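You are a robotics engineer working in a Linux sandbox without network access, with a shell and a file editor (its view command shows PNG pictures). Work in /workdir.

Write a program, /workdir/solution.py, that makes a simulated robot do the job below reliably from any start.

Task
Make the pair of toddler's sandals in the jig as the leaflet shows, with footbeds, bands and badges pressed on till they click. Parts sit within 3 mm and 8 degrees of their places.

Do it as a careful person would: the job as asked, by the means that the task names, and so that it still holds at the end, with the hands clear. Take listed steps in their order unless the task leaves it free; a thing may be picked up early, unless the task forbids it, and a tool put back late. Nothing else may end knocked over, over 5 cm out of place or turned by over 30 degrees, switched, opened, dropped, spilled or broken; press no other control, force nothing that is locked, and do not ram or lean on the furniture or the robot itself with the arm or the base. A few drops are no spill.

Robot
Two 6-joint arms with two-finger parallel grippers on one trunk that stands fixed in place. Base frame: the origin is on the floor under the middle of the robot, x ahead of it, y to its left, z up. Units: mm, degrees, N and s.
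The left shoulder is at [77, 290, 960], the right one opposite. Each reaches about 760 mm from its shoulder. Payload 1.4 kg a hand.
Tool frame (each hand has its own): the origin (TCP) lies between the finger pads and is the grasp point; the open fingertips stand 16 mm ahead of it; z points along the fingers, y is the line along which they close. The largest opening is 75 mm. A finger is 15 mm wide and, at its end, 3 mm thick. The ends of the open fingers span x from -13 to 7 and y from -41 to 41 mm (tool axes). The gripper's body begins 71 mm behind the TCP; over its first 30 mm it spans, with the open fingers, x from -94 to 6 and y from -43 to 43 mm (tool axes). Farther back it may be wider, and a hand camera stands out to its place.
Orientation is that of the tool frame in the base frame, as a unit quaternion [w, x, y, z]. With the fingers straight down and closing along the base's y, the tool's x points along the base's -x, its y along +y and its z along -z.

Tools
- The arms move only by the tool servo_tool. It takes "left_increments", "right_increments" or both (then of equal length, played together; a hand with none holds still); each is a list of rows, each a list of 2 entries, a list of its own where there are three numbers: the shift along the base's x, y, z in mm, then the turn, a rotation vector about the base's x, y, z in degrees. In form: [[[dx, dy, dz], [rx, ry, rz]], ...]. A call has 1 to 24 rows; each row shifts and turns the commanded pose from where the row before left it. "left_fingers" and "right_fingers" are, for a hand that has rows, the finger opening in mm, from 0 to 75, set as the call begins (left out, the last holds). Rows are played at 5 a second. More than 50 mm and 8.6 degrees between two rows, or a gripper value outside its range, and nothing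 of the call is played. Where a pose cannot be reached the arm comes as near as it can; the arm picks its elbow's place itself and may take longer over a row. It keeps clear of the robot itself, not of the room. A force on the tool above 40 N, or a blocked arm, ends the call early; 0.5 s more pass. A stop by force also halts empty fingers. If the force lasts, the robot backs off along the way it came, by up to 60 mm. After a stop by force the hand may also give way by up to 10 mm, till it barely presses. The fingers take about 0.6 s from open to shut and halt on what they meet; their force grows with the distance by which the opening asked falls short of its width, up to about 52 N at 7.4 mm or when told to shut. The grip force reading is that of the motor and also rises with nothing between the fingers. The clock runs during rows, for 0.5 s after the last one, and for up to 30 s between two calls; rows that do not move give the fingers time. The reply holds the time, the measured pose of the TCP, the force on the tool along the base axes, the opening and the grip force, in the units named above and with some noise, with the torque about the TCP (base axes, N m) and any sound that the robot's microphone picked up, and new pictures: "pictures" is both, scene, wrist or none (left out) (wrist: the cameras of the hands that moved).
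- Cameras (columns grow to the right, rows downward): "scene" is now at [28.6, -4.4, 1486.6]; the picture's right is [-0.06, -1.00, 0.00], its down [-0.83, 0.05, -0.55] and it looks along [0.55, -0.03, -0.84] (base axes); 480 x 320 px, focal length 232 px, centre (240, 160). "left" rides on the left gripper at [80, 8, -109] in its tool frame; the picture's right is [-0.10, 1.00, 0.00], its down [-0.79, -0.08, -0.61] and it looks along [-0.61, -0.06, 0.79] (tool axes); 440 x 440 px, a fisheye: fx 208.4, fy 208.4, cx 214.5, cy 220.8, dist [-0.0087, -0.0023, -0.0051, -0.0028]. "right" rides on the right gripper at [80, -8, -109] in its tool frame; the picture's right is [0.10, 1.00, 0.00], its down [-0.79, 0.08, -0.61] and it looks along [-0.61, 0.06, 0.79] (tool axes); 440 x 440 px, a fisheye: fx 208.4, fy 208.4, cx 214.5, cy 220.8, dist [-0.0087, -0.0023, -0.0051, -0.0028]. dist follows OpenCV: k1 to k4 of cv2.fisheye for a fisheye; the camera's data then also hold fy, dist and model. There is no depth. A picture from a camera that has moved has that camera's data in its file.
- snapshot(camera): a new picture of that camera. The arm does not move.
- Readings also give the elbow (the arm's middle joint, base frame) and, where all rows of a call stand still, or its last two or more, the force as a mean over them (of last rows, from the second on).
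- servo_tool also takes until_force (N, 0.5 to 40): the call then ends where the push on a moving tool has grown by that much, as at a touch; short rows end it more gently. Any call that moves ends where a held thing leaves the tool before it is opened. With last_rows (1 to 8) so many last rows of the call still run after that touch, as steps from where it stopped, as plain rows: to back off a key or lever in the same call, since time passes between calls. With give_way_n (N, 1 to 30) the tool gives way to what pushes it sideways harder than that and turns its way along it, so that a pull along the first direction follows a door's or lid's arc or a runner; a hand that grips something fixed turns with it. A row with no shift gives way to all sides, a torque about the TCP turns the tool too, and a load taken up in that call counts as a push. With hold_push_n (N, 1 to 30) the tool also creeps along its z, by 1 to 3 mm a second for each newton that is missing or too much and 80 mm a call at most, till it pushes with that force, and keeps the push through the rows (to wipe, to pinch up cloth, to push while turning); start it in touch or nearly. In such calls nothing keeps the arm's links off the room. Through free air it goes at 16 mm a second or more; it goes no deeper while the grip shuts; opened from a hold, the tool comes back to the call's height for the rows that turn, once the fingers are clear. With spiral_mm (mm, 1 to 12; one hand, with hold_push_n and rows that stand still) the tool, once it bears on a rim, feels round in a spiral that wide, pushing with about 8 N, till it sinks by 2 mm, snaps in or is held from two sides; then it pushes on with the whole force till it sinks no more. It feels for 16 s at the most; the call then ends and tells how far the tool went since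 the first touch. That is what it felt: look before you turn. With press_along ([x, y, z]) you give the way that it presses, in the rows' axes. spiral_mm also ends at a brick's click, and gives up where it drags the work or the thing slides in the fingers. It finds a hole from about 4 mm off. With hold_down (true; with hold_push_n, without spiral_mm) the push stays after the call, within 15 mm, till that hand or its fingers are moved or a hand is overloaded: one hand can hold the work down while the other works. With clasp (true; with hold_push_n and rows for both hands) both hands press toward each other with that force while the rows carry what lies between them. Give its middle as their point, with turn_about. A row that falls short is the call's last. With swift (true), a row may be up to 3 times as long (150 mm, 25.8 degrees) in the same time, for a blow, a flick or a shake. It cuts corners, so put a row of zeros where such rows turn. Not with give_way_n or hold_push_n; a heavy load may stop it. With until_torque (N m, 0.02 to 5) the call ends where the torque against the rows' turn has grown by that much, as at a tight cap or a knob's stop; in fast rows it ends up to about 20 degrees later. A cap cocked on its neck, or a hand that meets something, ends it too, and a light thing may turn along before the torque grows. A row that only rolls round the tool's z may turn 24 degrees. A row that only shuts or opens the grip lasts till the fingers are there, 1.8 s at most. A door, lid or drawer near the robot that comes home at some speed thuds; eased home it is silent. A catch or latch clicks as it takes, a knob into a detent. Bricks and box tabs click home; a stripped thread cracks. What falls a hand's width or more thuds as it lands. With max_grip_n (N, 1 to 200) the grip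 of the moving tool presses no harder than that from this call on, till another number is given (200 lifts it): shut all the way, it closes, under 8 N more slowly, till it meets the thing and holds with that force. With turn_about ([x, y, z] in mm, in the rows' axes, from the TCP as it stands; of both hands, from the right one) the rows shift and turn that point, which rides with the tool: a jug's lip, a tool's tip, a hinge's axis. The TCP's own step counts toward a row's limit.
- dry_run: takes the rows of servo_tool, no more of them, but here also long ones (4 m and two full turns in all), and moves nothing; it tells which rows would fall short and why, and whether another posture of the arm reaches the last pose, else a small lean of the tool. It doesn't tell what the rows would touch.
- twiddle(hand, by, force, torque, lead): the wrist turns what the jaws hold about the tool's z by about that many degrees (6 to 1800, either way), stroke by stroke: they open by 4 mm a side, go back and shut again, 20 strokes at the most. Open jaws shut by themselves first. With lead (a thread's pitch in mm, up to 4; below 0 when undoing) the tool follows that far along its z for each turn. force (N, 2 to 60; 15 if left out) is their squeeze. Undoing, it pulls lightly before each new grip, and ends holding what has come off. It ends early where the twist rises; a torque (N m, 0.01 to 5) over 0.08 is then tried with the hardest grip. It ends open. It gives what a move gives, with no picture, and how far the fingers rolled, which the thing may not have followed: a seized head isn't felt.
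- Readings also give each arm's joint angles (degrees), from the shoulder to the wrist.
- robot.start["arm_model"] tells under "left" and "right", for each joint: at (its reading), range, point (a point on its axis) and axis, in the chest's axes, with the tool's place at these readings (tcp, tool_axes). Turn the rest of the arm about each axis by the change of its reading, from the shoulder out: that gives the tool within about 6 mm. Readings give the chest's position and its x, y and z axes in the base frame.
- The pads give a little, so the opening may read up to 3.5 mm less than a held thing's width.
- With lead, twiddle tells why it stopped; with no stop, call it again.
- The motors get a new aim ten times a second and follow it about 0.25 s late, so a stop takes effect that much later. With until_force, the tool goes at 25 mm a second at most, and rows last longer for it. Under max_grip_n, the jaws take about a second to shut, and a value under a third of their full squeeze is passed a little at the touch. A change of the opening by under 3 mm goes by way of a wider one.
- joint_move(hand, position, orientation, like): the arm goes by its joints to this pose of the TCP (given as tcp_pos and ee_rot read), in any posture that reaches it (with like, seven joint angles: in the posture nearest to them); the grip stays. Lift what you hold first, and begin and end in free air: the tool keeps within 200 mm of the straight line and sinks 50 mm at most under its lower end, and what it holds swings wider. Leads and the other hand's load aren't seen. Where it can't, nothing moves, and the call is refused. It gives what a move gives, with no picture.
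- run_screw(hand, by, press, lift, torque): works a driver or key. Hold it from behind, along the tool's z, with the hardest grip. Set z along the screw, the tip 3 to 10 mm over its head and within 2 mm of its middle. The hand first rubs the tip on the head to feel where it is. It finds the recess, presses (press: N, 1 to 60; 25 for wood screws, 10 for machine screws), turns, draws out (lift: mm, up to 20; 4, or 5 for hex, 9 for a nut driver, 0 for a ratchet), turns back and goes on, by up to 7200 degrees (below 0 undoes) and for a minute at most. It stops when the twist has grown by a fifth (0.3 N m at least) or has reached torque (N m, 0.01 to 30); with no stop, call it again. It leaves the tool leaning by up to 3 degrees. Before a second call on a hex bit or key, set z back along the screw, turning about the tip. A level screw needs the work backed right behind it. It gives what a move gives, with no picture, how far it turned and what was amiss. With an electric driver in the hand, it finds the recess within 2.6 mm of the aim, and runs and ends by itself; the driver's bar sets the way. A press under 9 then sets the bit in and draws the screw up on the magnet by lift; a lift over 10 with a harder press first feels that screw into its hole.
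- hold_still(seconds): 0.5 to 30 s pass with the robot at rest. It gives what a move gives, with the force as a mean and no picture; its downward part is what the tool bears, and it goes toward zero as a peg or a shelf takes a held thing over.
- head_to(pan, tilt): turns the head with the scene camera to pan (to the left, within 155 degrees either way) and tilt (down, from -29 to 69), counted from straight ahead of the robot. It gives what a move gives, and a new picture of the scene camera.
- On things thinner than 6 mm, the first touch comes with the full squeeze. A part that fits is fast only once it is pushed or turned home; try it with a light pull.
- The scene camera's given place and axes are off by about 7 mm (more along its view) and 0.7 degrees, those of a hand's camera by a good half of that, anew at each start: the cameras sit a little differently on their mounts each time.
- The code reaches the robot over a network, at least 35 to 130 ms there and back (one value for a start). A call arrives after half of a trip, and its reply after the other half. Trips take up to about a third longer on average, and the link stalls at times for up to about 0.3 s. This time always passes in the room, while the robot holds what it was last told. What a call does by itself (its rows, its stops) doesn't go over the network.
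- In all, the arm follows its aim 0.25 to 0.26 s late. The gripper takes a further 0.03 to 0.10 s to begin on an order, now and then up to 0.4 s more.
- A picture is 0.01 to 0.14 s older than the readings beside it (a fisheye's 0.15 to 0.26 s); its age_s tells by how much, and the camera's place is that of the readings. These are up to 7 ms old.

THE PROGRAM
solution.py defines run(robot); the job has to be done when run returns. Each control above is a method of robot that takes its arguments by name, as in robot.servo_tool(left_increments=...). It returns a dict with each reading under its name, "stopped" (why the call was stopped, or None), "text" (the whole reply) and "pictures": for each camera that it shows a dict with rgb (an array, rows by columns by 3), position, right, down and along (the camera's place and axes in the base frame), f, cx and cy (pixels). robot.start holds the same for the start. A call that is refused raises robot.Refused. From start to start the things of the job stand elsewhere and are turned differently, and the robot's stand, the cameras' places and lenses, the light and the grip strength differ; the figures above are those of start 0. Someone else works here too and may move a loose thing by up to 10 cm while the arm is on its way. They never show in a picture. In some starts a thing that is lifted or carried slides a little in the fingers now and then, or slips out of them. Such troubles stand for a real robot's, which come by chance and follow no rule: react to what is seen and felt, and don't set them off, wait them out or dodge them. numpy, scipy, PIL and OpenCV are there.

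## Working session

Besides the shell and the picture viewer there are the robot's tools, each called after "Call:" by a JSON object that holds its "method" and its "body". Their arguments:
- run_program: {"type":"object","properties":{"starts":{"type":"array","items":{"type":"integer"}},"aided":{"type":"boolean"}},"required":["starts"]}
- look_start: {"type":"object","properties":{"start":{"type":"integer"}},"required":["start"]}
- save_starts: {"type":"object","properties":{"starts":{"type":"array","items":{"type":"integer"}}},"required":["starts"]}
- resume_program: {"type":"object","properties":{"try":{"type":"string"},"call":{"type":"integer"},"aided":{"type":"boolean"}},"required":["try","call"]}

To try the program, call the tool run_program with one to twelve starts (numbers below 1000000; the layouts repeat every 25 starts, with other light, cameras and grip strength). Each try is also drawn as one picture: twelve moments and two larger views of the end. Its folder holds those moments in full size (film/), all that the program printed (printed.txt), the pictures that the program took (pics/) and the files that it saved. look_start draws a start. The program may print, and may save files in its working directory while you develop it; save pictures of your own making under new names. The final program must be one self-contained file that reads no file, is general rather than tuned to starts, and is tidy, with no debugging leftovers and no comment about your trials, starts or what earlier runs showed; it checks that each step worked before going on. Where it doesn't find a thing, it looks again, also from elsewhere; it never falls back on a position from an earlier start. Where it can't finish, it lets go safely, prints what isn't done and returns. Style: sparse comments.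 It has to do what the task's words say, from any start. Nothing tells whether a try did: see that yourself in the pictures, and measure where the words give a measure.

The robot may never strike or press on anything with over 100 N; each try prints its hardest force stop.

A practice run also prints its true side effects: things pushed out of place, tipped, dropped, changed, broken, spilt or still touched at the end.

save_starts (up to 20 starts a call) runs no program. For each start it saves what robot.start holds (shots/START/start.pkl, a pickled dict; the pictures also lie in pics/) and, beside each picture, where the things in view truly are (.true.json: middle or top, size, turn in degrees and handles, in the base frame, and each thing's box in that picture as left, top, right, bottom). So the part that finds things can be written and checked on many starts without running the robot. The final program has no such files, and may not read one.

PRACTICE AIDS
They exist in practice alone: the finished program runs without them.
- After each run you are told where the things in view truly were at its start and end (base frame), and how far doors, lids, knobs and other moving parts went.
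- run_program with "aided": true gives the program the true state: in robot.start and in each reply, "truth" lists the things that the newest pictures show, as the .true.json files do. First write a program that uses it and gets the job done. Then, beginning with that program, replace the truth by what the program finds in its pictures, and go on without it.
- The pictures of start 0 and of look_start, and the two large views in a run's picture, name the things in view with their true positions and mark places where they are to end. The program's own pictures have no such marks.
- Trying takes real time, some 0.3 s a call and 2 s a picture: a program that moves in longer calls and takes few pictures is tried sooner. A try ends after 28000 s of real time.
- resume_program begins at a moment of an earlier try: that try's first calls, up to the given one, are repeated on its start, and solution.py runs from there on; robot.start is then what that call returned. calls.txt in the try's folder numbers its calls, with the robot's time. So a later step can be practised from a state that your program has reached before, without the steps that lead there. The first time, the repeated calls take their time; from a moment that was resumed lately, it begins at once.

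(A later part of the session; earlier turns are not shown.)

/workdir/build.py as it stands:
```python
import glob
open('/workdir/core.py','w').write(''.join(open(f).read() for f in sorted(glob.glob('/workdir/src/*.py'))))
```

Call:
{"method": "run_program", "body": {"starts": [277,279,284,288,299,303,305,310,315,319,320,322], "aided": true}}

```text
start 277: the program ran to its end; ended at 987 s after 519 calls; force stops 0; side effects: none; picture: runs/039_start277/film.png
truly, at the start (base frame, mm): left sandal sole middle [468.0, 232.0, 752.0], turned -85.0 degrees; heel cushion middle [548.0, 502.0, 748.0], turned -72.0 degrees; squeaker middle [260.0, 288.0, 748.0], turned -100.0 degrees; light module middle [433.0, 500.0, 748.0], turned -66.0 degrees; right sandal sole middle [502.0, -167.0, 752.0], turned 64.0 degrees; heel cushion middle [248.0, -322.0, 748.0], turned 178.0 degrees; squeaker middle [265.0, -123.0, 748.0], turned 127.0 degrees; light module middle [288.0, -74.0, 748.0], turned -94.0 degrees; left sandal footbed middle [443.0, 390.0, 747.0], turned -106.0 degrees; orange low sandal band middle [315.0, 497.0, 763.0], turned -176.0 degrees; teal high sandal band middle [244.0, 342.0, 769.0], turned -11.0 degrees; yellow star badge middle [265.0, 19.0, 759.0], turned -90.0 degrees; right sandal footbed middle [527.0, -328.0, 747.0], turned 113.0 degrees; teal low sandal band middle [282.0, 205.0, 763.0], turned 15.0 degrees; orange high sandal band middle [267.0, -387.0, 769.0], turned -153.0 degrees; purple flower badge middle [265.0, 80.0, 759.0], turned -90.0 degrees
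truly, at the end (base frame, mm): left sandal sole middle [442.0, 112.0, 764.0], turned -90.0 degrees; right sandal sole middle [442.0, -12.0, 764.0], turned -90.0 degrees; left sandal footbed middle [442.0, 112.0, 777.0], turned -89.0 degrees; orange low sandal band middle [477.0, 112.0, 796.0], turned 91.0 degrees; teal high sandal band middle [433.0, 112.0, 802.0], turned -89.0 degrees; yellow star badge middle [433.0, 111.0, 832.0], turned -91.0 degrees; right sandal footbed middle [442.0, -12.0, 777.0], turned -90.0 degrees; teal low sandal band middle [476.0, -12.0, 796.0], turned 90.0 degrees; orange high sandal band middle [432.0, -12.0, 802.0], turned -90.0 degrees; purple flower badge middle [432.0, -12.0, 832.0], turned -91.0 degrees; sealer handle middle [280.0, -500.0, 751.0], turned -90.0 degrees; timer module middle [277.0, -600.0, 757.0], turned -90.0 degrees; clamp strip middle [440.0, -525.0, 753.0], turned 0.0 degrees; clamp strip middle [440.0, -477.0, 753.0], turned 0.0 degrees; glass cloth cover middle [440.0, -595.0, 749.0], turned 0.0 degrees; spare sealer arm middle [250.0, -862.0, 776.0], turned -90.0 degrees

start 279: the program ran to its end; ended at 1334 s after 656 calls; force stops 0; side effects: none; picture: runs/039_start279/film.png
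truly, at the start (base frame, mm): left sandal sole middle [496.0, 248.0, 752.0], turned -89.0 degrees; heel cushion middle [488.0, 502.0, 748.0], turned 16.0 degrees; squeaker middle [438.0, 518.0, 748.0], turned -66.0 degrees; light module middle [604.0, 354.0, 748.0], turned 117.0 degrees; right sandal sole middle [421.0, -128.0, 752.0], turned -95.0 degrees; heel cushion middle [585.0, -405.0, 748.0], turned -98.0 degrees; squeaker middle [624.0, -341.0, 748.0], turned -93.0 degrees; light module middle [339.0, -208.0, 748.0], turned 179.0 degrees; left sandal footbed middle [484.0, 373.0, 747.0], turned -92.0 degrees; orange low sandal band middle [338.0, 287.0, 763.0], turned 158.0 degrees; teal high sandal band middle [305.0, 419.0, 769.0], turned -136.0 degrees; yellow star badge middle [315.0, 19.0, 759.0], turned -90.0 degrees; right sandal footbed middle [508.0, -241.0, 747.0], turned -93.0 degrees; teal low sandal band middle [329.0, -349.0, 763.0], turned 6.0 degrees; orange high sandal band middle [509.0, -409.0, 769.0], turned -47.0 degrees; purple flower badge middle [315.0, 80.0, 759.0], turned -90.0 degrees
truly, at the end (base frame, mm): left sandal sole middle [491.0, 111.0, 764.0], turned -90.0 degrees; right sandal sole middle [492.0, -12.0, 764.0], turned -90.0 degrees; left sandal footbed middle [491.0, 111.0, 777.0], turned -90.0 degrees; orange low sandal band middle [526.0, 111.0, 796.0], turned 90.0 degrees; teal high sandal band middle [482.0, 111.0, 802.0], turned -90.0 degrees; yellow star badge middle [483.0, 111.0, 832.0], turned -17.0 degrees; right sandal footbed middle [492.0, -12.0, 777.0], turned -90.0 degrees; teal low sandal band middle [526.0, -12.0, 796.0], turned 90.0 degrees; orange high sandal band middle [482.0, -12.0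, 802.0], turned -90.0 degrees; purple flower badge middle [482.0, -12.0, 832.0], turned -90.0 degrees; sealer handle middle [330.0, -500.0, 751.0], turned -90.0 degrees; timer module middle [327.0, -600.0, 757.0], turned -90.0 degrees; clamp strip middle [490.0, -525.0, 753.0], turned 0.0 degrees; clamp strip middle [490.0, -477.0, 753.0], turned 0.0 degrees; glass cloth cover middle [490.0, -595.0, 749.0], turned 0.0 degrees; spare sealer arm middle [300.0, -862.0, 776.0], turned -90.0 degrees

start 284: the program ran to its end; ended at 1276 s after 541 calls; force stops 0; side effects: none; picture: runs/039_start284/film.png
truly, at the start (base frame, mm): left sandal sole middle [415.0, 137.0, 752.0], turned -94.0 degrees; heel cushion middle [246.0, 144.0, 748.0], turned 59.0 degrees; squeaker middle [297.0, -3.0, 748.0], turned 83.0 degrees; light module middle [285.0, 200.0, 748.0], turned 70.0 degrees; right sandal sole middle [415.0, -311.0, 752.0], turned 96.0 degrees; heel cushion middle [518.0, -520.0, 748.0], turned 138.0 degrees; squeaker middle [299.0, -248.0, 748.0], turned -153.0 degrees; light module middle [264.0, -197.0, 748.0], turned 156.0 degrees; left sandal footbed middle [620.0, 258.0, 747.0], turned -178.0 degrees; orange low sandal band middle [338.0, 324.0, 763.0], turned 104.0 degrees; teal high sandal band middle [419.0, 326.0, 769.0], turned 57.0 degrees; yellow star badge middle [265.0, -131.0, 759.0], turned -90.0 degrees; right sandal footbed middle [548.0, -438.0, 747.0], turned -93.0 degrees; teal low sandal band middle [241.0, -308.0, 763.0], turned 91.0 degrees; orange high sandal band middle [275.0, -432.0, 769.0], turned 138.0 degrees; purple flower badge middle [265.0, -70.0, 759.0], turned -90.0 degrees
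truly, at the end (base frame, mm): left sandal sole middle [441.0, -39.0, 764.0], turned -90.0 degrees; right sandal sole middle [441.0, -162.0, 764.0], turned -90.0 degrees; left sandal footbed middle [441.0, -39.0, 777.0], turned -90.0 degrees; orange low sandal band middle [476.0, -38.0, 796.0], turned 91.0 degrees; teal high sandal band middle [432.0, -39.0, 802.0], turned -89.0 degrees; right sandal footbed middle [441.0, -162.0, 777.0], turned -91.0 degrees; teal low sandal band middle [476.0, -163.0, 796.0], turned 89.0 degrees; orange high sandal band middle [432.0, -162.0, 802.0], turned 89.0 degrees; purple flower badge middle [405.0, -102.0, 760.0], turned -166.0 degrees; sealer handle middle [280.0, -650.0, 751.0], turned -90.0 degrees; timer module middle [277.0, -750.0, 757.0], turned -90.0 degrees; clamp strip middle [440.0, -627.0, 753.0], turned 0.0 degrees; clamp strip middle [440.0, -675.0, 753.0], turned 0.0 degrees; glass cloth cover middle [440.0, -745.0, 749.0], turned 0.0 degrees

start 288: the program ran to its end; ended at 1061 s after 556 calls; force stops 0; side effects: none; picture: runs/039_start288/film.png
truly, at the start (base frame, mm): left sandal sole middle [571.0, 123.0, 752.0], turned 84.0 degrees; heel cushion middle [407.0, 327.0, 748.0], turned 106.0 degrees; squeaker middle [425.0, 405.0, 748.0], turned -37.0 degrees; light module middle [302.0, 322.0, 748.0], turned -80.0 degrees; right sandal sole middle [560.0, -213.0, 752.0], turned -85.0 degrees; heel cushion middle [418.0, -411.0, 748.0], turned -23.0 degrees; squeaker middle [478.0, -407.0, 748.0], turned 33.0 degrees; light module middle [366.0, -414.0, 748.0], turned 32.0 degrees; left sandal footbed middle [574.0, 266.0, 747.0], turned -73.0 degrees; orange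 low sandal band middle [523.0, 375.0, 763.0], turned 164.0 degrees; teal high sandal band middle [275.0, 390.0, 769.0], turned -96.0 degrees; yellow star badge middle [315.0, -81.0, 759.0], turned -90.0 degrees; right sandal footbed middle [539.0, -325.0, 747.0], turned -84.0 degrees; teal low sandal band middle [301.0, -223.0, 763.0], turned -4.0 degrees; orange high sandal band middle [381.0, -334.0, 769.0], turned 66.0 degrees; purple flower badge middle [315.0, -20.0, 759.0], turned -90.0 degrees
truly, at the end (base frame, mm): left sandal sole middle [491.0, 11.0, 764.0], turned -90.0 degrees; right sandal sole middle [492.0, -112.0, 764.0], turned -90.0 degrees; left sandal footbed middle [491.0, 11.0, 777.0], turned -90.0 degrees; orange low sandal band middle [526.0, 11.0, 796.0], turned 90.0 degrees; teal high sandal band middle [482.0, 11.0, 802.0], turned -90.0 degrees; yellow star badge middle [482.0, 10.0, 832.0], turned -89.0 degrees; right sandal footbed middle [492.0, -112.0, 777.0], turned -90.0 degrees; teal low sandal band middle [526.0, -112.0, 796.0], turned -90.0 degrees; orange high sandal band middle [482.0, -111.0, 802.0], turned 89.0 degrees; purple flower badge middle [482.0, -111.0, 832.0], turned -91.0 degrees; sealer handle middle [330.0, -600.0, 751.0], turned -90.0 degrees; timer module middle [327.0, -700.0, 757.0], turned -90.0 degrees; clamp strip middle [490.0, -577.0, 753.0], turned 0.0 degrees; clamp strip middle [490.0, -625.0, 753.0], turned 0.0 degrees; glass cloth cover middle [490.0, -695.0, 749.0], turned 0.0 degrees

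start 299: the program ran to its end; ended at 1375 s after 711 calls; force stops 0; side effects: none; picture: runs/039_start299/film.png
truly, at the start (base frame, mm): left sandal sole middle [555.0, 141.0, 752.0], turned -81.0 degrees; squeaker middle [486.0, 229.0, 748.0], turned -3.0 degrees; light module middle [449.0, 389.0, 748.0], turned -120.0 degrees; right sandal sole middle [621.0, -214.0, 752.0], turned 102.0 degrees; heel cushion middle [453.0, -452.0, 748.0], turned -1.0 degrees; squeaker middle [400.0, -330.0, 748.0], turned -119.0 degrees; light module middle [388.0, -475.0, 748.0], turned 144.0 degrees; left sandal footbed middle [606.0, 288.0, 747.0], turned -72.0 degrees; orange low sandal band middle [401.0, 197.0, 763.0], turned 111.0 degrees; teal high sandal band middle [574.0, 427.0, 769.0], turned -142.0 degrees; yellow star badge middle [415.0, -81.0, 759.0], turned -90.0 degrees; right sandal footbed middle [598.0, -417.0, 747.0], turned -164.0 degrees; teal low sandal band middle [407.0, -201.0, 763.0], turned -146.0 degrees; orange high sandal band middle [736.0, -431.0, 769.0], turned -44.0 degrees; purple flower badge middle [415.0, -20.0, 759.0], turned -90.0 degrees
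truly, at the end (base frame, mm): left sandal sole middle [591.0, 11.0, 764.0], turned -90.0 degrees; right sandal sole middle [592.0, -112.0, 764.0], turned -90.0 degrees; left sandal footbed middle [591.0, 11.0, 777.0], turned -90.0 degrees; orange low sandal band middle [626.0, 11.0, 796.0], turned 90.0 degrees; teal high sandal band middle [582.0, 11.0, 802.0], turned -90.0 degrees; yellow star badge middle [582.0, 10.0, 832.0], turned -107.0 degrees; right sandal footbed middle [592.0, -112.0, 777.0], turned -89.0 degrees; teal low sandal band middle [627.0, -112.0, 796.0], turned -90.0 degrees; orange high sandal band middle [583.0, -112.0, 802.0], turned 91.0 degrees; purple flower badge middle [583.0, -112.0, 832.0], turned -89.0 degrees; sealer handle middle [430.0, -600.0, 751.0], turned -90.0 degrees; timer module middle [427.0, -700.0, 757.0], turned -90.0 degrees

start 303: the program ran to its end; ended at 1116 s after 521 calls; force stops 0; side effects: none; picture: runs/039_start303/film.png
truly, at the start (base frame, mm): left sandal sole middle [493.0, 107.0, 752.0], turned 91.0 degrees; heel cushion middle [654.0, 280.0, 748.0], turned 176.0 degrees; squeaker middle [509.0, 358.0, 748.0], turned -180.0 degrees; light module middle [373.0, 282.0, 748.0], turned -67.0 degrees; right sandal sole middle [500.0, -294.0, 752.0], turned -83.0 degrees; heel cushion middle [283.0, -420.0, 748.0], turned 2.0 degrees; squeaker middle [356.0, -370.0, 748.0], turned -104.0 degrees; light module middle [350.0, -444.0, 748.0], turned -102.0 degrees; left sandal footbed middle [509.0, 225.0, 747.0], turned -96.0 degrees; orange low sandal band middle [295.0, 234.0, 763.0], turned -46.0 degrees; teal high sandal band middle [295.0, 368.0, 769.0], turned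 -20.0 degrees; yellow star badge middle [265.0, -131.0, 759.0], turned -90.0 degrees; right sandal footbed middle [522.0, -439.0, 747.0], turned -117.0 degrees; teal low sandal band middle [327.0, -285.0, 763.0], turned 139.0 degrees; orange high sandal band middle [238.0, -225.0, 769.0], turned -72.0 degrees; purple flower badge middle [265.0, -70.0, 759.0], turned -90.0 degrees
truly, at the end (base frame, mm): left sandal sole middle [442.0, -39.0, 764.0], turned -90.0 degrees; right sandal sole middle [442.0, -161.0, 764.0], turned -90.0 degrees; left sandal footbed middle [442.0, -39.0, 777.0], turned -90.0 degrees; orange low sandal band middle [476.0, -39.0, 796.0], turned -90.0 degrees; teal high sandal band middle [432.0, -39.0, 802.0], turned -90.0 degrees; yellow star badge middle [432.0, -40.0, 832.0], turned -90.0 degrees; right sandal footbed middle [442.0, -161.0, 777.0], turned -89.0 degrees; teal low sandal band middle [476.0, -161.0, 796.0], turned 91.0 degrees; orange high sandal band middle [432.0, -161.0, 802.0], turned -89.0 degrees; purple flower badge middle [432.0, -161.0, 832.0], turned -90.0 degrees; sealer handle middle [280.0, -650.0, 751.0], turned -90.0 degrees; clamp strip middle [440.0, -627.0, 753.0], turned 0.0 degrees; timer module middle [277.0, -750.0, 757.0], turned -90.0 degrees; clamp strip middle [440.0, -675.0, 753.0], turned 0.0 degrees; glass cloth cover middle [440.0, -745.0, 749.0], turned 0.0 degrees

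start 305: the program ran to its end; ended at 1074 s after 555 calls; force stops 0; side effects: none; picture: runs/039_start305/film.png
truly, at the start (base frame, mm): left sandal sole middle [735.0, 394.0, 752.0], turned 88.0 degrees; heel cushion middle [486.0, 382.0, 748.0], turned -8.0 degrees; squeaker middle [391.0, 232.0, 748.0], turned -13.0 degrees; light module middle [375.0, 400.0, 748.0], turned 103.0 degrees; right sandal sole middle [534.0, -196.0, 752.0], turned -87.0 degrees; heel cushion middle [364.0, -323.0, 748.0], turned 77.0 degrees; squeaker middle [368.0, -427.0, 748.0], turned -30.0 degrees; light module middle [336.0, -227.0, 748.0], turned -26.0 degrees; left sandal footbed middle [574.0, 271.0, 747.0], turned 96.0 degrees; orange low sandal band middle [376.0, 155.0, 763.0], turned 137.0 degrees; teal high sandal band middle [495.0, 160.0, 769.0], turned 115.0 degrees; yellow star badge middle [365.0, -31.0, 759.0], turned -90.0 degrees; right sandal footbed middle [600.0, -325.0, 747.0], turned -88.0 degrees; teal low sandal band middle [423.0, -446.0, 763.0], turned 110.0 degrees; orange high sandal band middle [573.0, -439.0, 769.0], turned -139.0 degrees; purple flower badge middle [365.0, 30.0, 759.0], turned -90.0 degrees
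truly, at the end (base frame, mm): left sandal sole middle [541.0, 61.0, 764.0], turned -90.0 degrees; right sandal sole middle [542.0, -63.0, 764.0], turned -90.0 degrees; left sandal footbed middle [541.0, 61.0, 777.0], turned -90.0 degrees; orange low sandal band middle [576.0, 61.0, 796.0], turned 90.0 degrees; teal high sandal band middle [532.0, 61.0, 802.0], turned 90.0 degrees; yellow star badge middle [532.0, 60.0, 832.0], turned -89.0 degrees; right sandal footbed middle [542.0, -63.0, 777.0], turned -89.0 degrees; teal low sandal band middle [577.0, -62.0, 796.0], turned 90.0 degrees; orange high sandal band middle [533.0, -63.0, 802.0], turned -89.0 degrees; sealer handle middle [380.0, -550.0, 751.0], turned -90.0 degrees; timer module middle [377.0, -650.0, 757.0], turned -90.0 degrees; clamp strip middle [540.0, -527.0, 753.0], turned 0.0 degrees; clamp strip middle [540.0, -575.0, 753.0], turned 0.0 degrees; glass cloth cover middle [540.0, -645.0, 749.0], turned 0.0 degrees

start 310: the program ran to its end; ended at 1788 s after 686 calls; force stops 0; side effects: none; picture: runs/039_start310/film.png
truly, at the start (base frame, mm): left sandal sole middle [444.0, 189.0, 752.0], turned 128.0 degrees; heel cushion middle [668.0, 391.0, 748.0], turned -151.0 degrees; squeaker middle [238.0, 163.0, 748.0], turned 78.0 degrees; light module middle [479.0, 413.0, 748.0], turned 55.0 degrees; right sandal sole middle [449.0, -226.0, 752.0], turned -105.0 degrees; heel cushion middle [294.0, -436.0, 748.0], turned -88.0 degrees; squeaker middle [255.0, -358.0, 748.0], turned 22.0 degrees; light module middle [310.0, -125.0, 748.0], turned 138.0 degrees; left sandal footbed middle [323.0, 404.0, 747.0], turned -83.0 degrees; orange low sandal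 band middle [311.0, 234.0, 763.0], turned -104.0 degrees; teal high sandal band middle [537.0, 358.0, 769.0], turned -113.0 degrees; yellow star badge middle [265.0, -31.0, 759.0], turned -90.0 degrees; right sandal footbed middle [672.0, -364.0, 747.0], turned -11.0 degrees; teal low sandal band middle [291.0, -260.0, 763.0], turned 135.0 degrees; orange high sandal band middle [372.0, -385.0, 769.0], turned -131.0 degrees; purple flower badge middle [265.0, 30.0, 759.0], turned -90.0 degrees
truly, at the end (base frame, mm): left sandal sole middle [442.0, 61.0, 764.0], turned -90.0 degrees; right sandal sole middle [441.0, -61.0, 764.0], turned -90.0 degrees; left sandal footbed middle [442.0, 61.0, 777.0], turned -90.0 degrees; orange low sandal band middle [476.0, 61.0, 796.0], turned 90.0 degrees; teal high sandal band middle [432.0, 61.0, 802.0], turned -90.0 degrees; yellow star badge middle [297.0, -1.0, 749.0], turned -130.0 degrees; right sandal footbed middle [441.0, -61.0, 777.0], turned -90.0 degrees; teal low sandal band middle [476.0, -61.0, 796.0], turned 90.0 degrees; orange high sandal band middle [432.0, -61.0, 802.0], turned -90.0 degrees; purple flower badge middle [265.0, 30.0, 759.0], turned -90.0 degrees; sealer handle middle [280.0, -550.0, 751.0], turned -90.0 degrees; timer module middle [277.0, -650.0, 757.0], turned -90.0 degrees; clamp strip middle [440.0, -527.0, 753.0], turned 0.0 degrees; clamp strip middle [440.0, -575.0, 753.0], turned 0.0 degrees; glass cloth cover middle [440.0, -645.0, 749.0], turned 0.0 degrees

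start 315: the program ran to its end; ended at 1250 s after 673 calls; force stops 0; side effects: none; picture: runs/039_start315/film.png
truly, at the start (base frame, mm): left sandal sole middle [362.0, 263.0, 752.0], turned -175.0 degrees; heel cushion middle [516.0, 386.0, 748.0], turned 33.0 degrees; light module middle [536.0, 183.0, 748.0], turned -16.0 degrees; right sandal sole middle [444.0, -251.0, 752.0], turned -86.0 degrees; heel cushion middle [408.0, -473.0, 748.0], turned -129.0 degrees; squeaker middle [323.0, -178.0, 748.0], turned -162.0 degrees; light module middle [588.0, -244.0, 748.0], turned -117.0 degrees; left sandal footbed middle [523.0, 265.0, 747.0], turned -91.0 degrees; orange low sandal band middle [458.0, 100.0, 763.0], turned -37.0 degrees; teal high sandal band middle [273.0, 137.0, 769.0], turned -70.0 degrees; yellow star badge middle [315.0, -81.0, 759.0], turned -90.0 degrees; right sandal footbed middle [511.0, -353.0, 747.0], turned -90.0 degrees; teal low sandal band middle [302.0, -351.0, 763.0], turned 76.0 degrees; orange high sandal band middle [584.0, -455.0, 769.0], turned 18.0 degrees; purple flower badge middle [315.0, -20.0, 759.0], turned -90.0 degrees
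truly, at the end (base frame, mm): left sandal sole middle [492.0, 12.0, 764.0], turned -90.0 degrees; right sandal sole middle [492.0, -112.0, 764.0], turned -90.0 degrees; left sandal footbed middle [492.0, 12.0, 777.0], turned -90.0 degrees; orange low sandal band middle [527.0, 12.0, 796.0], turned -90.0 degrees; teal high sandal band middle [483.0, 12.0, 802.0], turned -90.0 degrees; right sandal footbed middle [492.0, -112.0, 777.0], turned -90.0 degrees; teal low sandal band middle [526.0, -112.0, 796.0], turned 90.0 degrees; orange high sandal band middle [482.0, -112.0, 802.0], turned 90.0 degrees; purple flower badge middle [482.0, -112.0, 832.0], turned 32.0 degrees; sealer handle middle [330.0, -600.0, 751.0], turned -90.0 degrees; timer module middle [327.0, -700.0, 757.0], turned -90.0 degrees; clamp strip middle [490.0, -577.0, 753.0], turned 0.0 degrees; clamp strip middle [490.0, -625.0, 753.0], turned 0.0 degrees; glass cloth cover middle [490.0, -695.0, 749.0], turned 0.0 degrees

start 319: the program ran to its end; ended at 916 s after 465 calls; force stops 0; side effects: none; picture: runs/039_start319/film.png
truly, at the start (base frame, mm): left sandal sole middle [501.0, 125.0, 752.0], turned -90.0 degrees; heel cushion middle [491.0, 412.0, 748.0], turned 148.0 degrees; squeaker middle [322.0, 210.0, 748.0], turned -87.0 degrees; light module middle [296.0, 41.0, 748.0], turned 31.0 degrees; right sandal sole middle [529.0, -240.0, 752.0], turned -94.0 degrees; heel cushion middle [374.0, -373.0, 748.0], turned 102.0 degrees; squeaker middle [400.0, -417.0, 748.0], turned -70.0 degrees; light module middle [353.0, -316.0, 748.0], turned -25.0 degrees; left sandal footbed middle [547.0, 282.0, 747.0], turned -90.0 degrees; orange low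 sandal band middle [632.0, 184.0, 763.0], turned -100.0 degrees; teal high sandal band middle [308.0, 122.0, 769.0], turned -83.0 degrees; yellow star badge middle [315.0, -81.0, 759.0], turned -90.0 degrees; right sandal footbed middle [557.0, -360.0, 747.0], turned -89.0 degrees; teal low sandal band middle [340.0, -215.0, 763.0], turned 5.0 degrees; orange high sandal band middle [325.0, -432.0, 769.0], turned 32.0 degrees; purple flower badge middle [315.0, -20.0, 759.0], turned -90.0 degrees
truly, at the end (base frame, mm): left sandal sole middle [492.0, 11.0, 764.0], turned -90.0 degrees; right sandal sole middle [491.0, -112.0, 764.0], turned -90.0 degrees; left sandal footbed middle [492.0, 11.0, 777.0], turned -90.0 degrees; orange low sandal band middle [527.0, 11.0, 796.0], turned 90.0 degrees; teal high sandal band middle [483.0, 11.0, 802.0], turned -90.0 degrees; yellow star badge middle [483.0, 10.0, 832.0], turned -88.0 degrees; right sandal footbed middle [491.0, -112.0, 777.0], turned -90.0 degrees; teal low sandal band middle [526.0, -112.0, 796.0], turned -90.0 degrees; orange high sandal band middle [482.0, -111.0, 802.0], turned 90.0 degrees; purple flower badge middle [482.0, -111.0, 832.0], turned -90.0 degrees; sealer handle middle [330.0, -600.0, 751.0], turned -90.0 degrees; timer module middle [327.0, -700.0, 757.0], turned -90.0 degrees; clamp strip middle [490.0, -577.0, 753.0], turned 0.0 degrees; clamp strip middle [490.0, -625.0, 753.0], turned 0.0 degrees; glass cloth cover middle [490.0, -695.0, 749.0], turned 0.0 degrees

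start 320: the program ran to its end; ended at 1609 s after 656 calls; force stops 0; side effects: none; picture: runs/039_start320/film.png
truly, at the start (base frame, mm): left sandal sole middle [582.0, 485.0, 752.0], turned -74.0 degrees; heel cushion middle [513.0, 282.0, 748.0], turned -18.0 degrees; squeaker middle [374.0, 458.0, 748.0], turned 155.0 degrees; light module middle [302.0, 266.0, 748.0], turned -102.0 degrees; right sandal sole middle [555.0, -152.0, 752.0], turned -72.0 degrees; heel cushion middle [330.0, -195.0, 748.0], turned 117.0 degrees; squeaker middle [284.0, -329.0, 748.0], turned -23.0 degrees; light module middle [418.0, -276.0, 748.0], turned 126.0 degrees; left sandal footbed middle [503.0, 361.0, 747.0], turned -90.0 degrees; orange low sandal band middle [294.0, 350.0, 763.0], turned 24.0 degrees; teal high sandal band middle [386.0, 203.0, 769.0], turned -115.0 degrees; yellow star badge middle [315.0, 19.0, 759.0], turned -90.0 degrees; right sandal footbed middle [601.0, -322.0, 747.0], turned 108.0 degrees; teal low sandal band middle [428.0, -382.0, 763.0], turned -100.0 degrees; orange high sandal band middle [281.0, 167.0, 769.0], turned -61.0 degrees; purple flower badge middle [315.0, 80.0, 759.0], turned -90.0 degrees
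truly, at the end (base frame, mm): left sandal sole middle [491.0, 111.0, 764.0], turned -90.0 degrees; right sandal sole middle [491.0, -12.0, 764.0], turned -90.0 degrees; left sandal footbed middle [491.0, 111.0, 777.0], turned -90.0 degrees; orange low sandal band middle [526.0, 111.0, 796.0], turned -90.0 degrees; teal high sandal band middle [482.0, 111.0, 802.0], turned -90.0 degrees; yellow star badge middle [482.0, 110.0, 832.0], turned -89.0 degrees; right sandal footbed middle [491.0, -12.0, 777.0], turned -90.0 degrees; teal low sandal band middle [526.0, -12.0, 796.0], turned -90.0 degrees; orange high sandal band middle [482.0, -12.0, 802.0], turned -89.0 degrees; purple flower badge middle [346.0, 76.0, 748.0], turned -85.0 degrees; sealer handle middle [330.0, -500.0, 751.0], turned -90.0 degrees; timer module middle [327.0, -600.0, 757.0], turned -90.0 degrees; clamp strip middle [490.0, -525.0, 753.0], turned 0.0 degrees; clamp strip middle [490.0, -477.0, 753.0], turned 0.0 degrees; glass cloth cover middle [490.0, -595.0, 749.0], turned 0.0 degrees; spare sealer arm middle [300.0, -862.0, 776.0], turned -90.0 degrees

start 322: the program ran to its end; ended at 1375 s after 650 calls; force stops 1, the hardest at 42 N; side effects: none; picture: runs/039_start322/film.png
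truly, at the start (base frame, mm): left sandal sole middle [577.0, 198.0, 752.0], turned -95.0 degrees; heel cushion middle [350.0, 295.0, 748.0], turned 94.0 degrees; squeaker middle [406.0, 232.0, 748.0], turned -168.0 degrees; light module middle [342.0, 468.0, 748.0], turned -89.0 degrees; right sandal sole middle [602.0, -206.0, 752.0], turned 53.0 degrees; heel cushion middle [428.0, -393.0, 748.0], turned 52.0 degrees; squeaker middle [386.0, -197.0, 748.0], turned -121.0 degrees; light module middle [345.0, -443.0, 748.0], turned 156.0 degrees; left sandal footbed middle [520.0, 353.0, 747.0], turned -89.0 degrees; orange low sandal band middle [352.0, 157.0, 763.0], turned 69.0 degrees; teal high sandal band middle [525.0, 478.0, 769.0], turned -24.0 degrees; yellow star badge middle [365.0, -31.0, 759.0], turned -90.0 degrees; right sandal footbed middle [693.0, -358.0, 747.0], turned -81.0 degrees; teal low sandal band middle [399.0, -288.0, 763.0], turned -5.0 degrees; orange high sandal band middle [575.0, -463.0, 769.0], turned 15.0 degrees; purple flower badge middle [365.0, 30.0, 759.0], turned -90.0 degrees
truly, at the end (base frame, mm): left sandal sole middle [542.0, 61.0, 764.0], turned -90.0 degrees; right sandal sole middle [542.0, -62.0, 764.0], turned -90.0 degrees; left sandal footbed middle [542.0, 61.0, 777.0], turned -90.0 degrees; orange low sandal band middle [577.0, 61.0, 796.0], turned 90.0 degrees; teal high sandal band middle [507.0, 60.0, 798.0], turned -86.0 degrees; yellow star badge middle [537.0, 61.0, 792.0], turned 57.0 degrees; right sandal footbed middle [542.0, -62.0, 777.0], turned -91.0 degrees; teal low sandal band middle [577.0, -62.0, 796.0], turned -90.0 degrees; orange high sandal band middle [533.0, -62.0, 802.0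], turned 89.0 degrees; purple flower badge middle [365.0, 30.0, 759.0], turned -90.0 degrees; sealer handle middle [380.0, -550.0, 751.0], turned -90.0 degrees; timer module middle [377.0, -650.0, 757.0], turned -90.0 degrees; clamp strip middle [540.0, -527.0, 753.0], turned 0.0 degrees; clamp strip middle [540.0, -575.0, 753.0], turned 0.0 degrees; glass cloth cover middle [540.0, -645.0, 749.0], turned 0.0 degrees
```

```bash
cd /workdir && ls && python3 score.py 039 2>&1 | tail -40
```

```text
__pycache__
a0.txt
a1.txt
ba.pkl
ba.py
badges.pk
build.py
calls.py
close.pkl
col.py
core.py
core_027.py
core_030.py
core_035.py
dbg.py
dev.py
e1.py
e2.py
e3.py
e4.py
ed.py
ev.py
ev_new.txt
ev_old.txt
evall.sh
everr.py
evs.py
evv.py
exp.py
final.py
fing.py
frozen
h1.txt
h2.txt
jig1.pkl
jig1.py
kin.py
lag.py
lg.sh
lg2.sh
med_left.npy
med_right.npy
mont.py
pics
plantest.py
plot.py
r24.txt
rec.py
rec_old.py
resume.txt
rob.py
runs
score.py
shots
show.py
slips.py
sol_dev.py
sol_drop.py
sol_far.py
sol_final.py
sol_mix.py
sol_one.py
solution.py
src
src_030
src_035
src_036
src_038
src_old1
src_old2
src_old3
src_old4
start0
t1.py
t10.py
t11.py
t12.py
t13.py
t14.py
t15.py
t16.py
t17.py
t18.py
t19.py
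t2.py
t20.py
t21.py
t22.py
t23.py
t24.py
t25.py
t26.py
t27.py
t28.py
t29.py
t3.py
t30.py
t31.py
t32.py
t4.py
t40.py
t41.py
t42.py
t43.py
t44.py
t45.py
t46.py
t47.py
t48.py
t5.py
t50.py
t51.py
t52.py
t53.py
t54.py
t55.py
t56.py
t57.py
t6.py
t60.py
t61.py
t62.py
t63.py
t64.py
t65.py
t66.py
t7.py
t8.py
t9.py
tab.py
tr.py
ud0.pkl
ud1.pkl
v
vis.py
277 8 [] | the left arm did not get to its goal: the held thing left the tool (te; the left light module slipped out; the left arm did not get to its goal: the held thing left the tool (te; the right low band slipped out; the fingers met something beside the left star badge; the left arm did not get to its goal: the held thing left the tool (te; the left star badge slipped out;    # 488 heard: pop; pressed left star badge
279 8 [('yellow star badge', (832.0, 0, -17.0))] | the right arm did not get to its goal: the held thing left the tool (t; the right light module slipped out; the left arm did not get to its goal: the held thing left the tool (te; the left high band slipped out; the left arm did not get to its goal: the held thing left the tool (te; the left star badge slipped out; the left star badge needs another grasp; the fingers met something beside the left star badge; the fing
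284 8 [('purple flower badge', (760.0, 41, -166.0))] | the left arm did not get to its goal: the held thing left the tool (te; the left light module slipped out; drag left footbed left; the left arm did not get to its goal: the held thing left the tool (te; the left high band slipped out; the right arm did not get to its goal: the held thing left the tool (t; the right flower badge slipped out; the right flower badge is out of reach; the right flower badge is out of reac
288 8 [] | the left arm did not get to its goal: the held thing left the tool (te; the left heel cushion slipped out; the left arm did not get to its goal: stopped in row 7 (left hand): th; the left footbed slipped out; the left arm did not get to its goal: stopped in row 8 (left hand): th; the left high band slipped out; the right arm did not get to its goal: the held thing left the tool (t; the right high band slipped out;   
299 8 [('yellow star badge', (832.0, 0, -107.0))] | the fingers missed the right sole; drag right sole right; drag left heel cushion left; the left heel cushion needs another grasp; drag left heel cushion left; the left arm did not get to its goal: the held thing left the tool (te; the left heel cushion slipped out; the left low band is not where it was; that is the right high band; the right arm did not get to its goal: the held thing left the tool (t; the right low 
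303 8 [] | the left arm did not get to its goal: the held thing left the tool (te; the left light module slipped out; the right arm did not get to its goal: the held thing left the tool (t; the right low band slipped out; the right high band slipped out; the fingers met something beside the left star badge; the fingers met something beside the left star badge; the right arm did not get to its goal: the held thing left the tool 
305 8 [] | drag left sole left; the left arm did not get to its goal: the held thing left the tool (te; the left squeaker slipped out; the right arm did not get to its goal: the held thing left the tool (t; the right high band slipped out; the right arm did not get to its goal: the held thing left the tool (t; the right flower badge slipped out
310 8 [('yellow star badge', (749.0, 90, -130.0)), ('purple flower badge', (759.0, 0, -90.0))] | the right arm did not get to its goal: the held thing left the tool (t; the right squeaker slipped out; drag right footbed right; the left arm did not get to its goal: the held thing left the tool (te; the left low band slipped out; the left low band needs another grasp; the left arm did not get to its goal: the held thing left the tool (te; the left star badge slipped out; the fingers met something beside the left s
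315 8 [('purple flower badge', (832.0, 0, 32.0))] | the right arm did not get to its goal: the held thing left the tool (t; the right light module slipped out; the right arm did not get to its goal: the held thing left the tool (t; the right high band slipped out; the right arm did not get to its goal: the held thing left the tool (t; the right flower badge slipped out; there is no free spot for the right flower badge; the right flower badge is not where it was; the r
319 8 [] | the left arm did not get to its goal: the held thing left the tool (te; the left squeaker slipped out; the left arm did not get to its goal: the held thing left the tool (te; the left low band slipped out; the right arm did not get to its goal: the held thing left the tool (t; the right flower badge slipped out
320 8 [('purple flower badge', (748.0, 41, -85.0))] | the right arm did not get to its goal: the held thing left the tool (t; the right light module slipped out; the left arm did not get to its goal: the held thing left the tool (te; the left low band slipped out; the right high band needs another grasp; the right arm did not get to its goal: the held thing left the tool (t; the right flower badge slipped out; the right flower badge is not where it was; the right flower
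322 8 [('yellow star badge', (792.0, 0, 57.0)), ('purple flower badge', (759.0, 0, -90.0))] | the right arm did not get to its goal: the held thing left the tool (t; the right heel cushion slipped out; the right arm did not get to its goal: the held thing left the tool (t; the right high band slipped out; the left arm did not get to its goal: the held thing left the tool (te; the left star badge slipped out;    # 467 heard: pop;    # 474 heard: pop, snap stopped in row 6 (left hand): force; pressed left star 
```

```bash
cd /workdir; wc -l src/*.py; cat final.py; cat lg.sh lg2.sh
```

```text
   159 src/a_geom.py
   210 src/b_models.py
   391 src/c_vision.py
   249 src/d_arm.py
   115 src/e_parts.py
   399 src/f_bench.py
   184 src/g_plan.py
   369 src/h_work.py
  2076 total
import re,ast,subprocess
subprocess.run(['python3','/workdir/build.py'])
s=open('/workdir/core.py').read()
s=s[:s.index('\n\ndef say(')]
s=''.join(l for l in s.splitlines(True) if not l.lstrip().startswith('say('))
assert 'say(' not in s
t=ast.parse(s)
names=[n.id for n in ast.walk(t) if isinstance(n,ast.Name)]+[n.attr for n in ast.walk(t) if isinstance(n,ast.Attribute)]
loads={n.id for n in ast.walk(t) if isinstance(n,ast.Name) and isinstance(n.ctx,ast.Load)}|{n.attr for n in ast.walk(t) if isinstance(n,ast.Attribute) and isinstance(n.ctx,ast.Load)}
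print('unused',sorted(set(names)-loads),[n.name for n in ast.walk(t) if isinstance(n,(ast.FunctionDef,ast.ClassDef)) and n.name not in loads])
for f in ast.walk(t):
    if isinstance(f,ast.FunctionDef):
        l={n.id for n in ast.walk(f) if isinstance(n,ast.Name) and isinstance(n.ctx,ast.Load)}
        u=({a.arg for a in f.args.args}|{n.id for n in ast.walk(f) if isinstance(n,ast.Name)})-l-{'self','_'}
        if u:print(f.name,u)
print('long',[(i+1,len(l)) for i,l in enumerate(s.splitlines()) if len(l)>132],len(s.splitlines()))
open('/workdir/sol_final.py','w').write(s)
# lg.sh run_start [tail] : condensed log
grep -v -E "^(watch|refit|confirm|survey|apart|touch|grip|inspect|   #.*force$|   near|   miss|resight)" runs/${1/_/_start}/out.txt | cut -c1-${3:-150} | uniq -c | tail -${2:-12}
# lg2.sh run_start from_regex count : fuller log
grep -v -E "^(watch|   #.*force$|   near|survey|the .* arm did not get to its goal: the held)" runs/${1/_/_start}/out.txt | sed -n "/$2/,\$p" | head -${3:-30} | cut -c1-${4:-150} | uniq -c | sed 's/^ *1 //; s/  */ /g'
```

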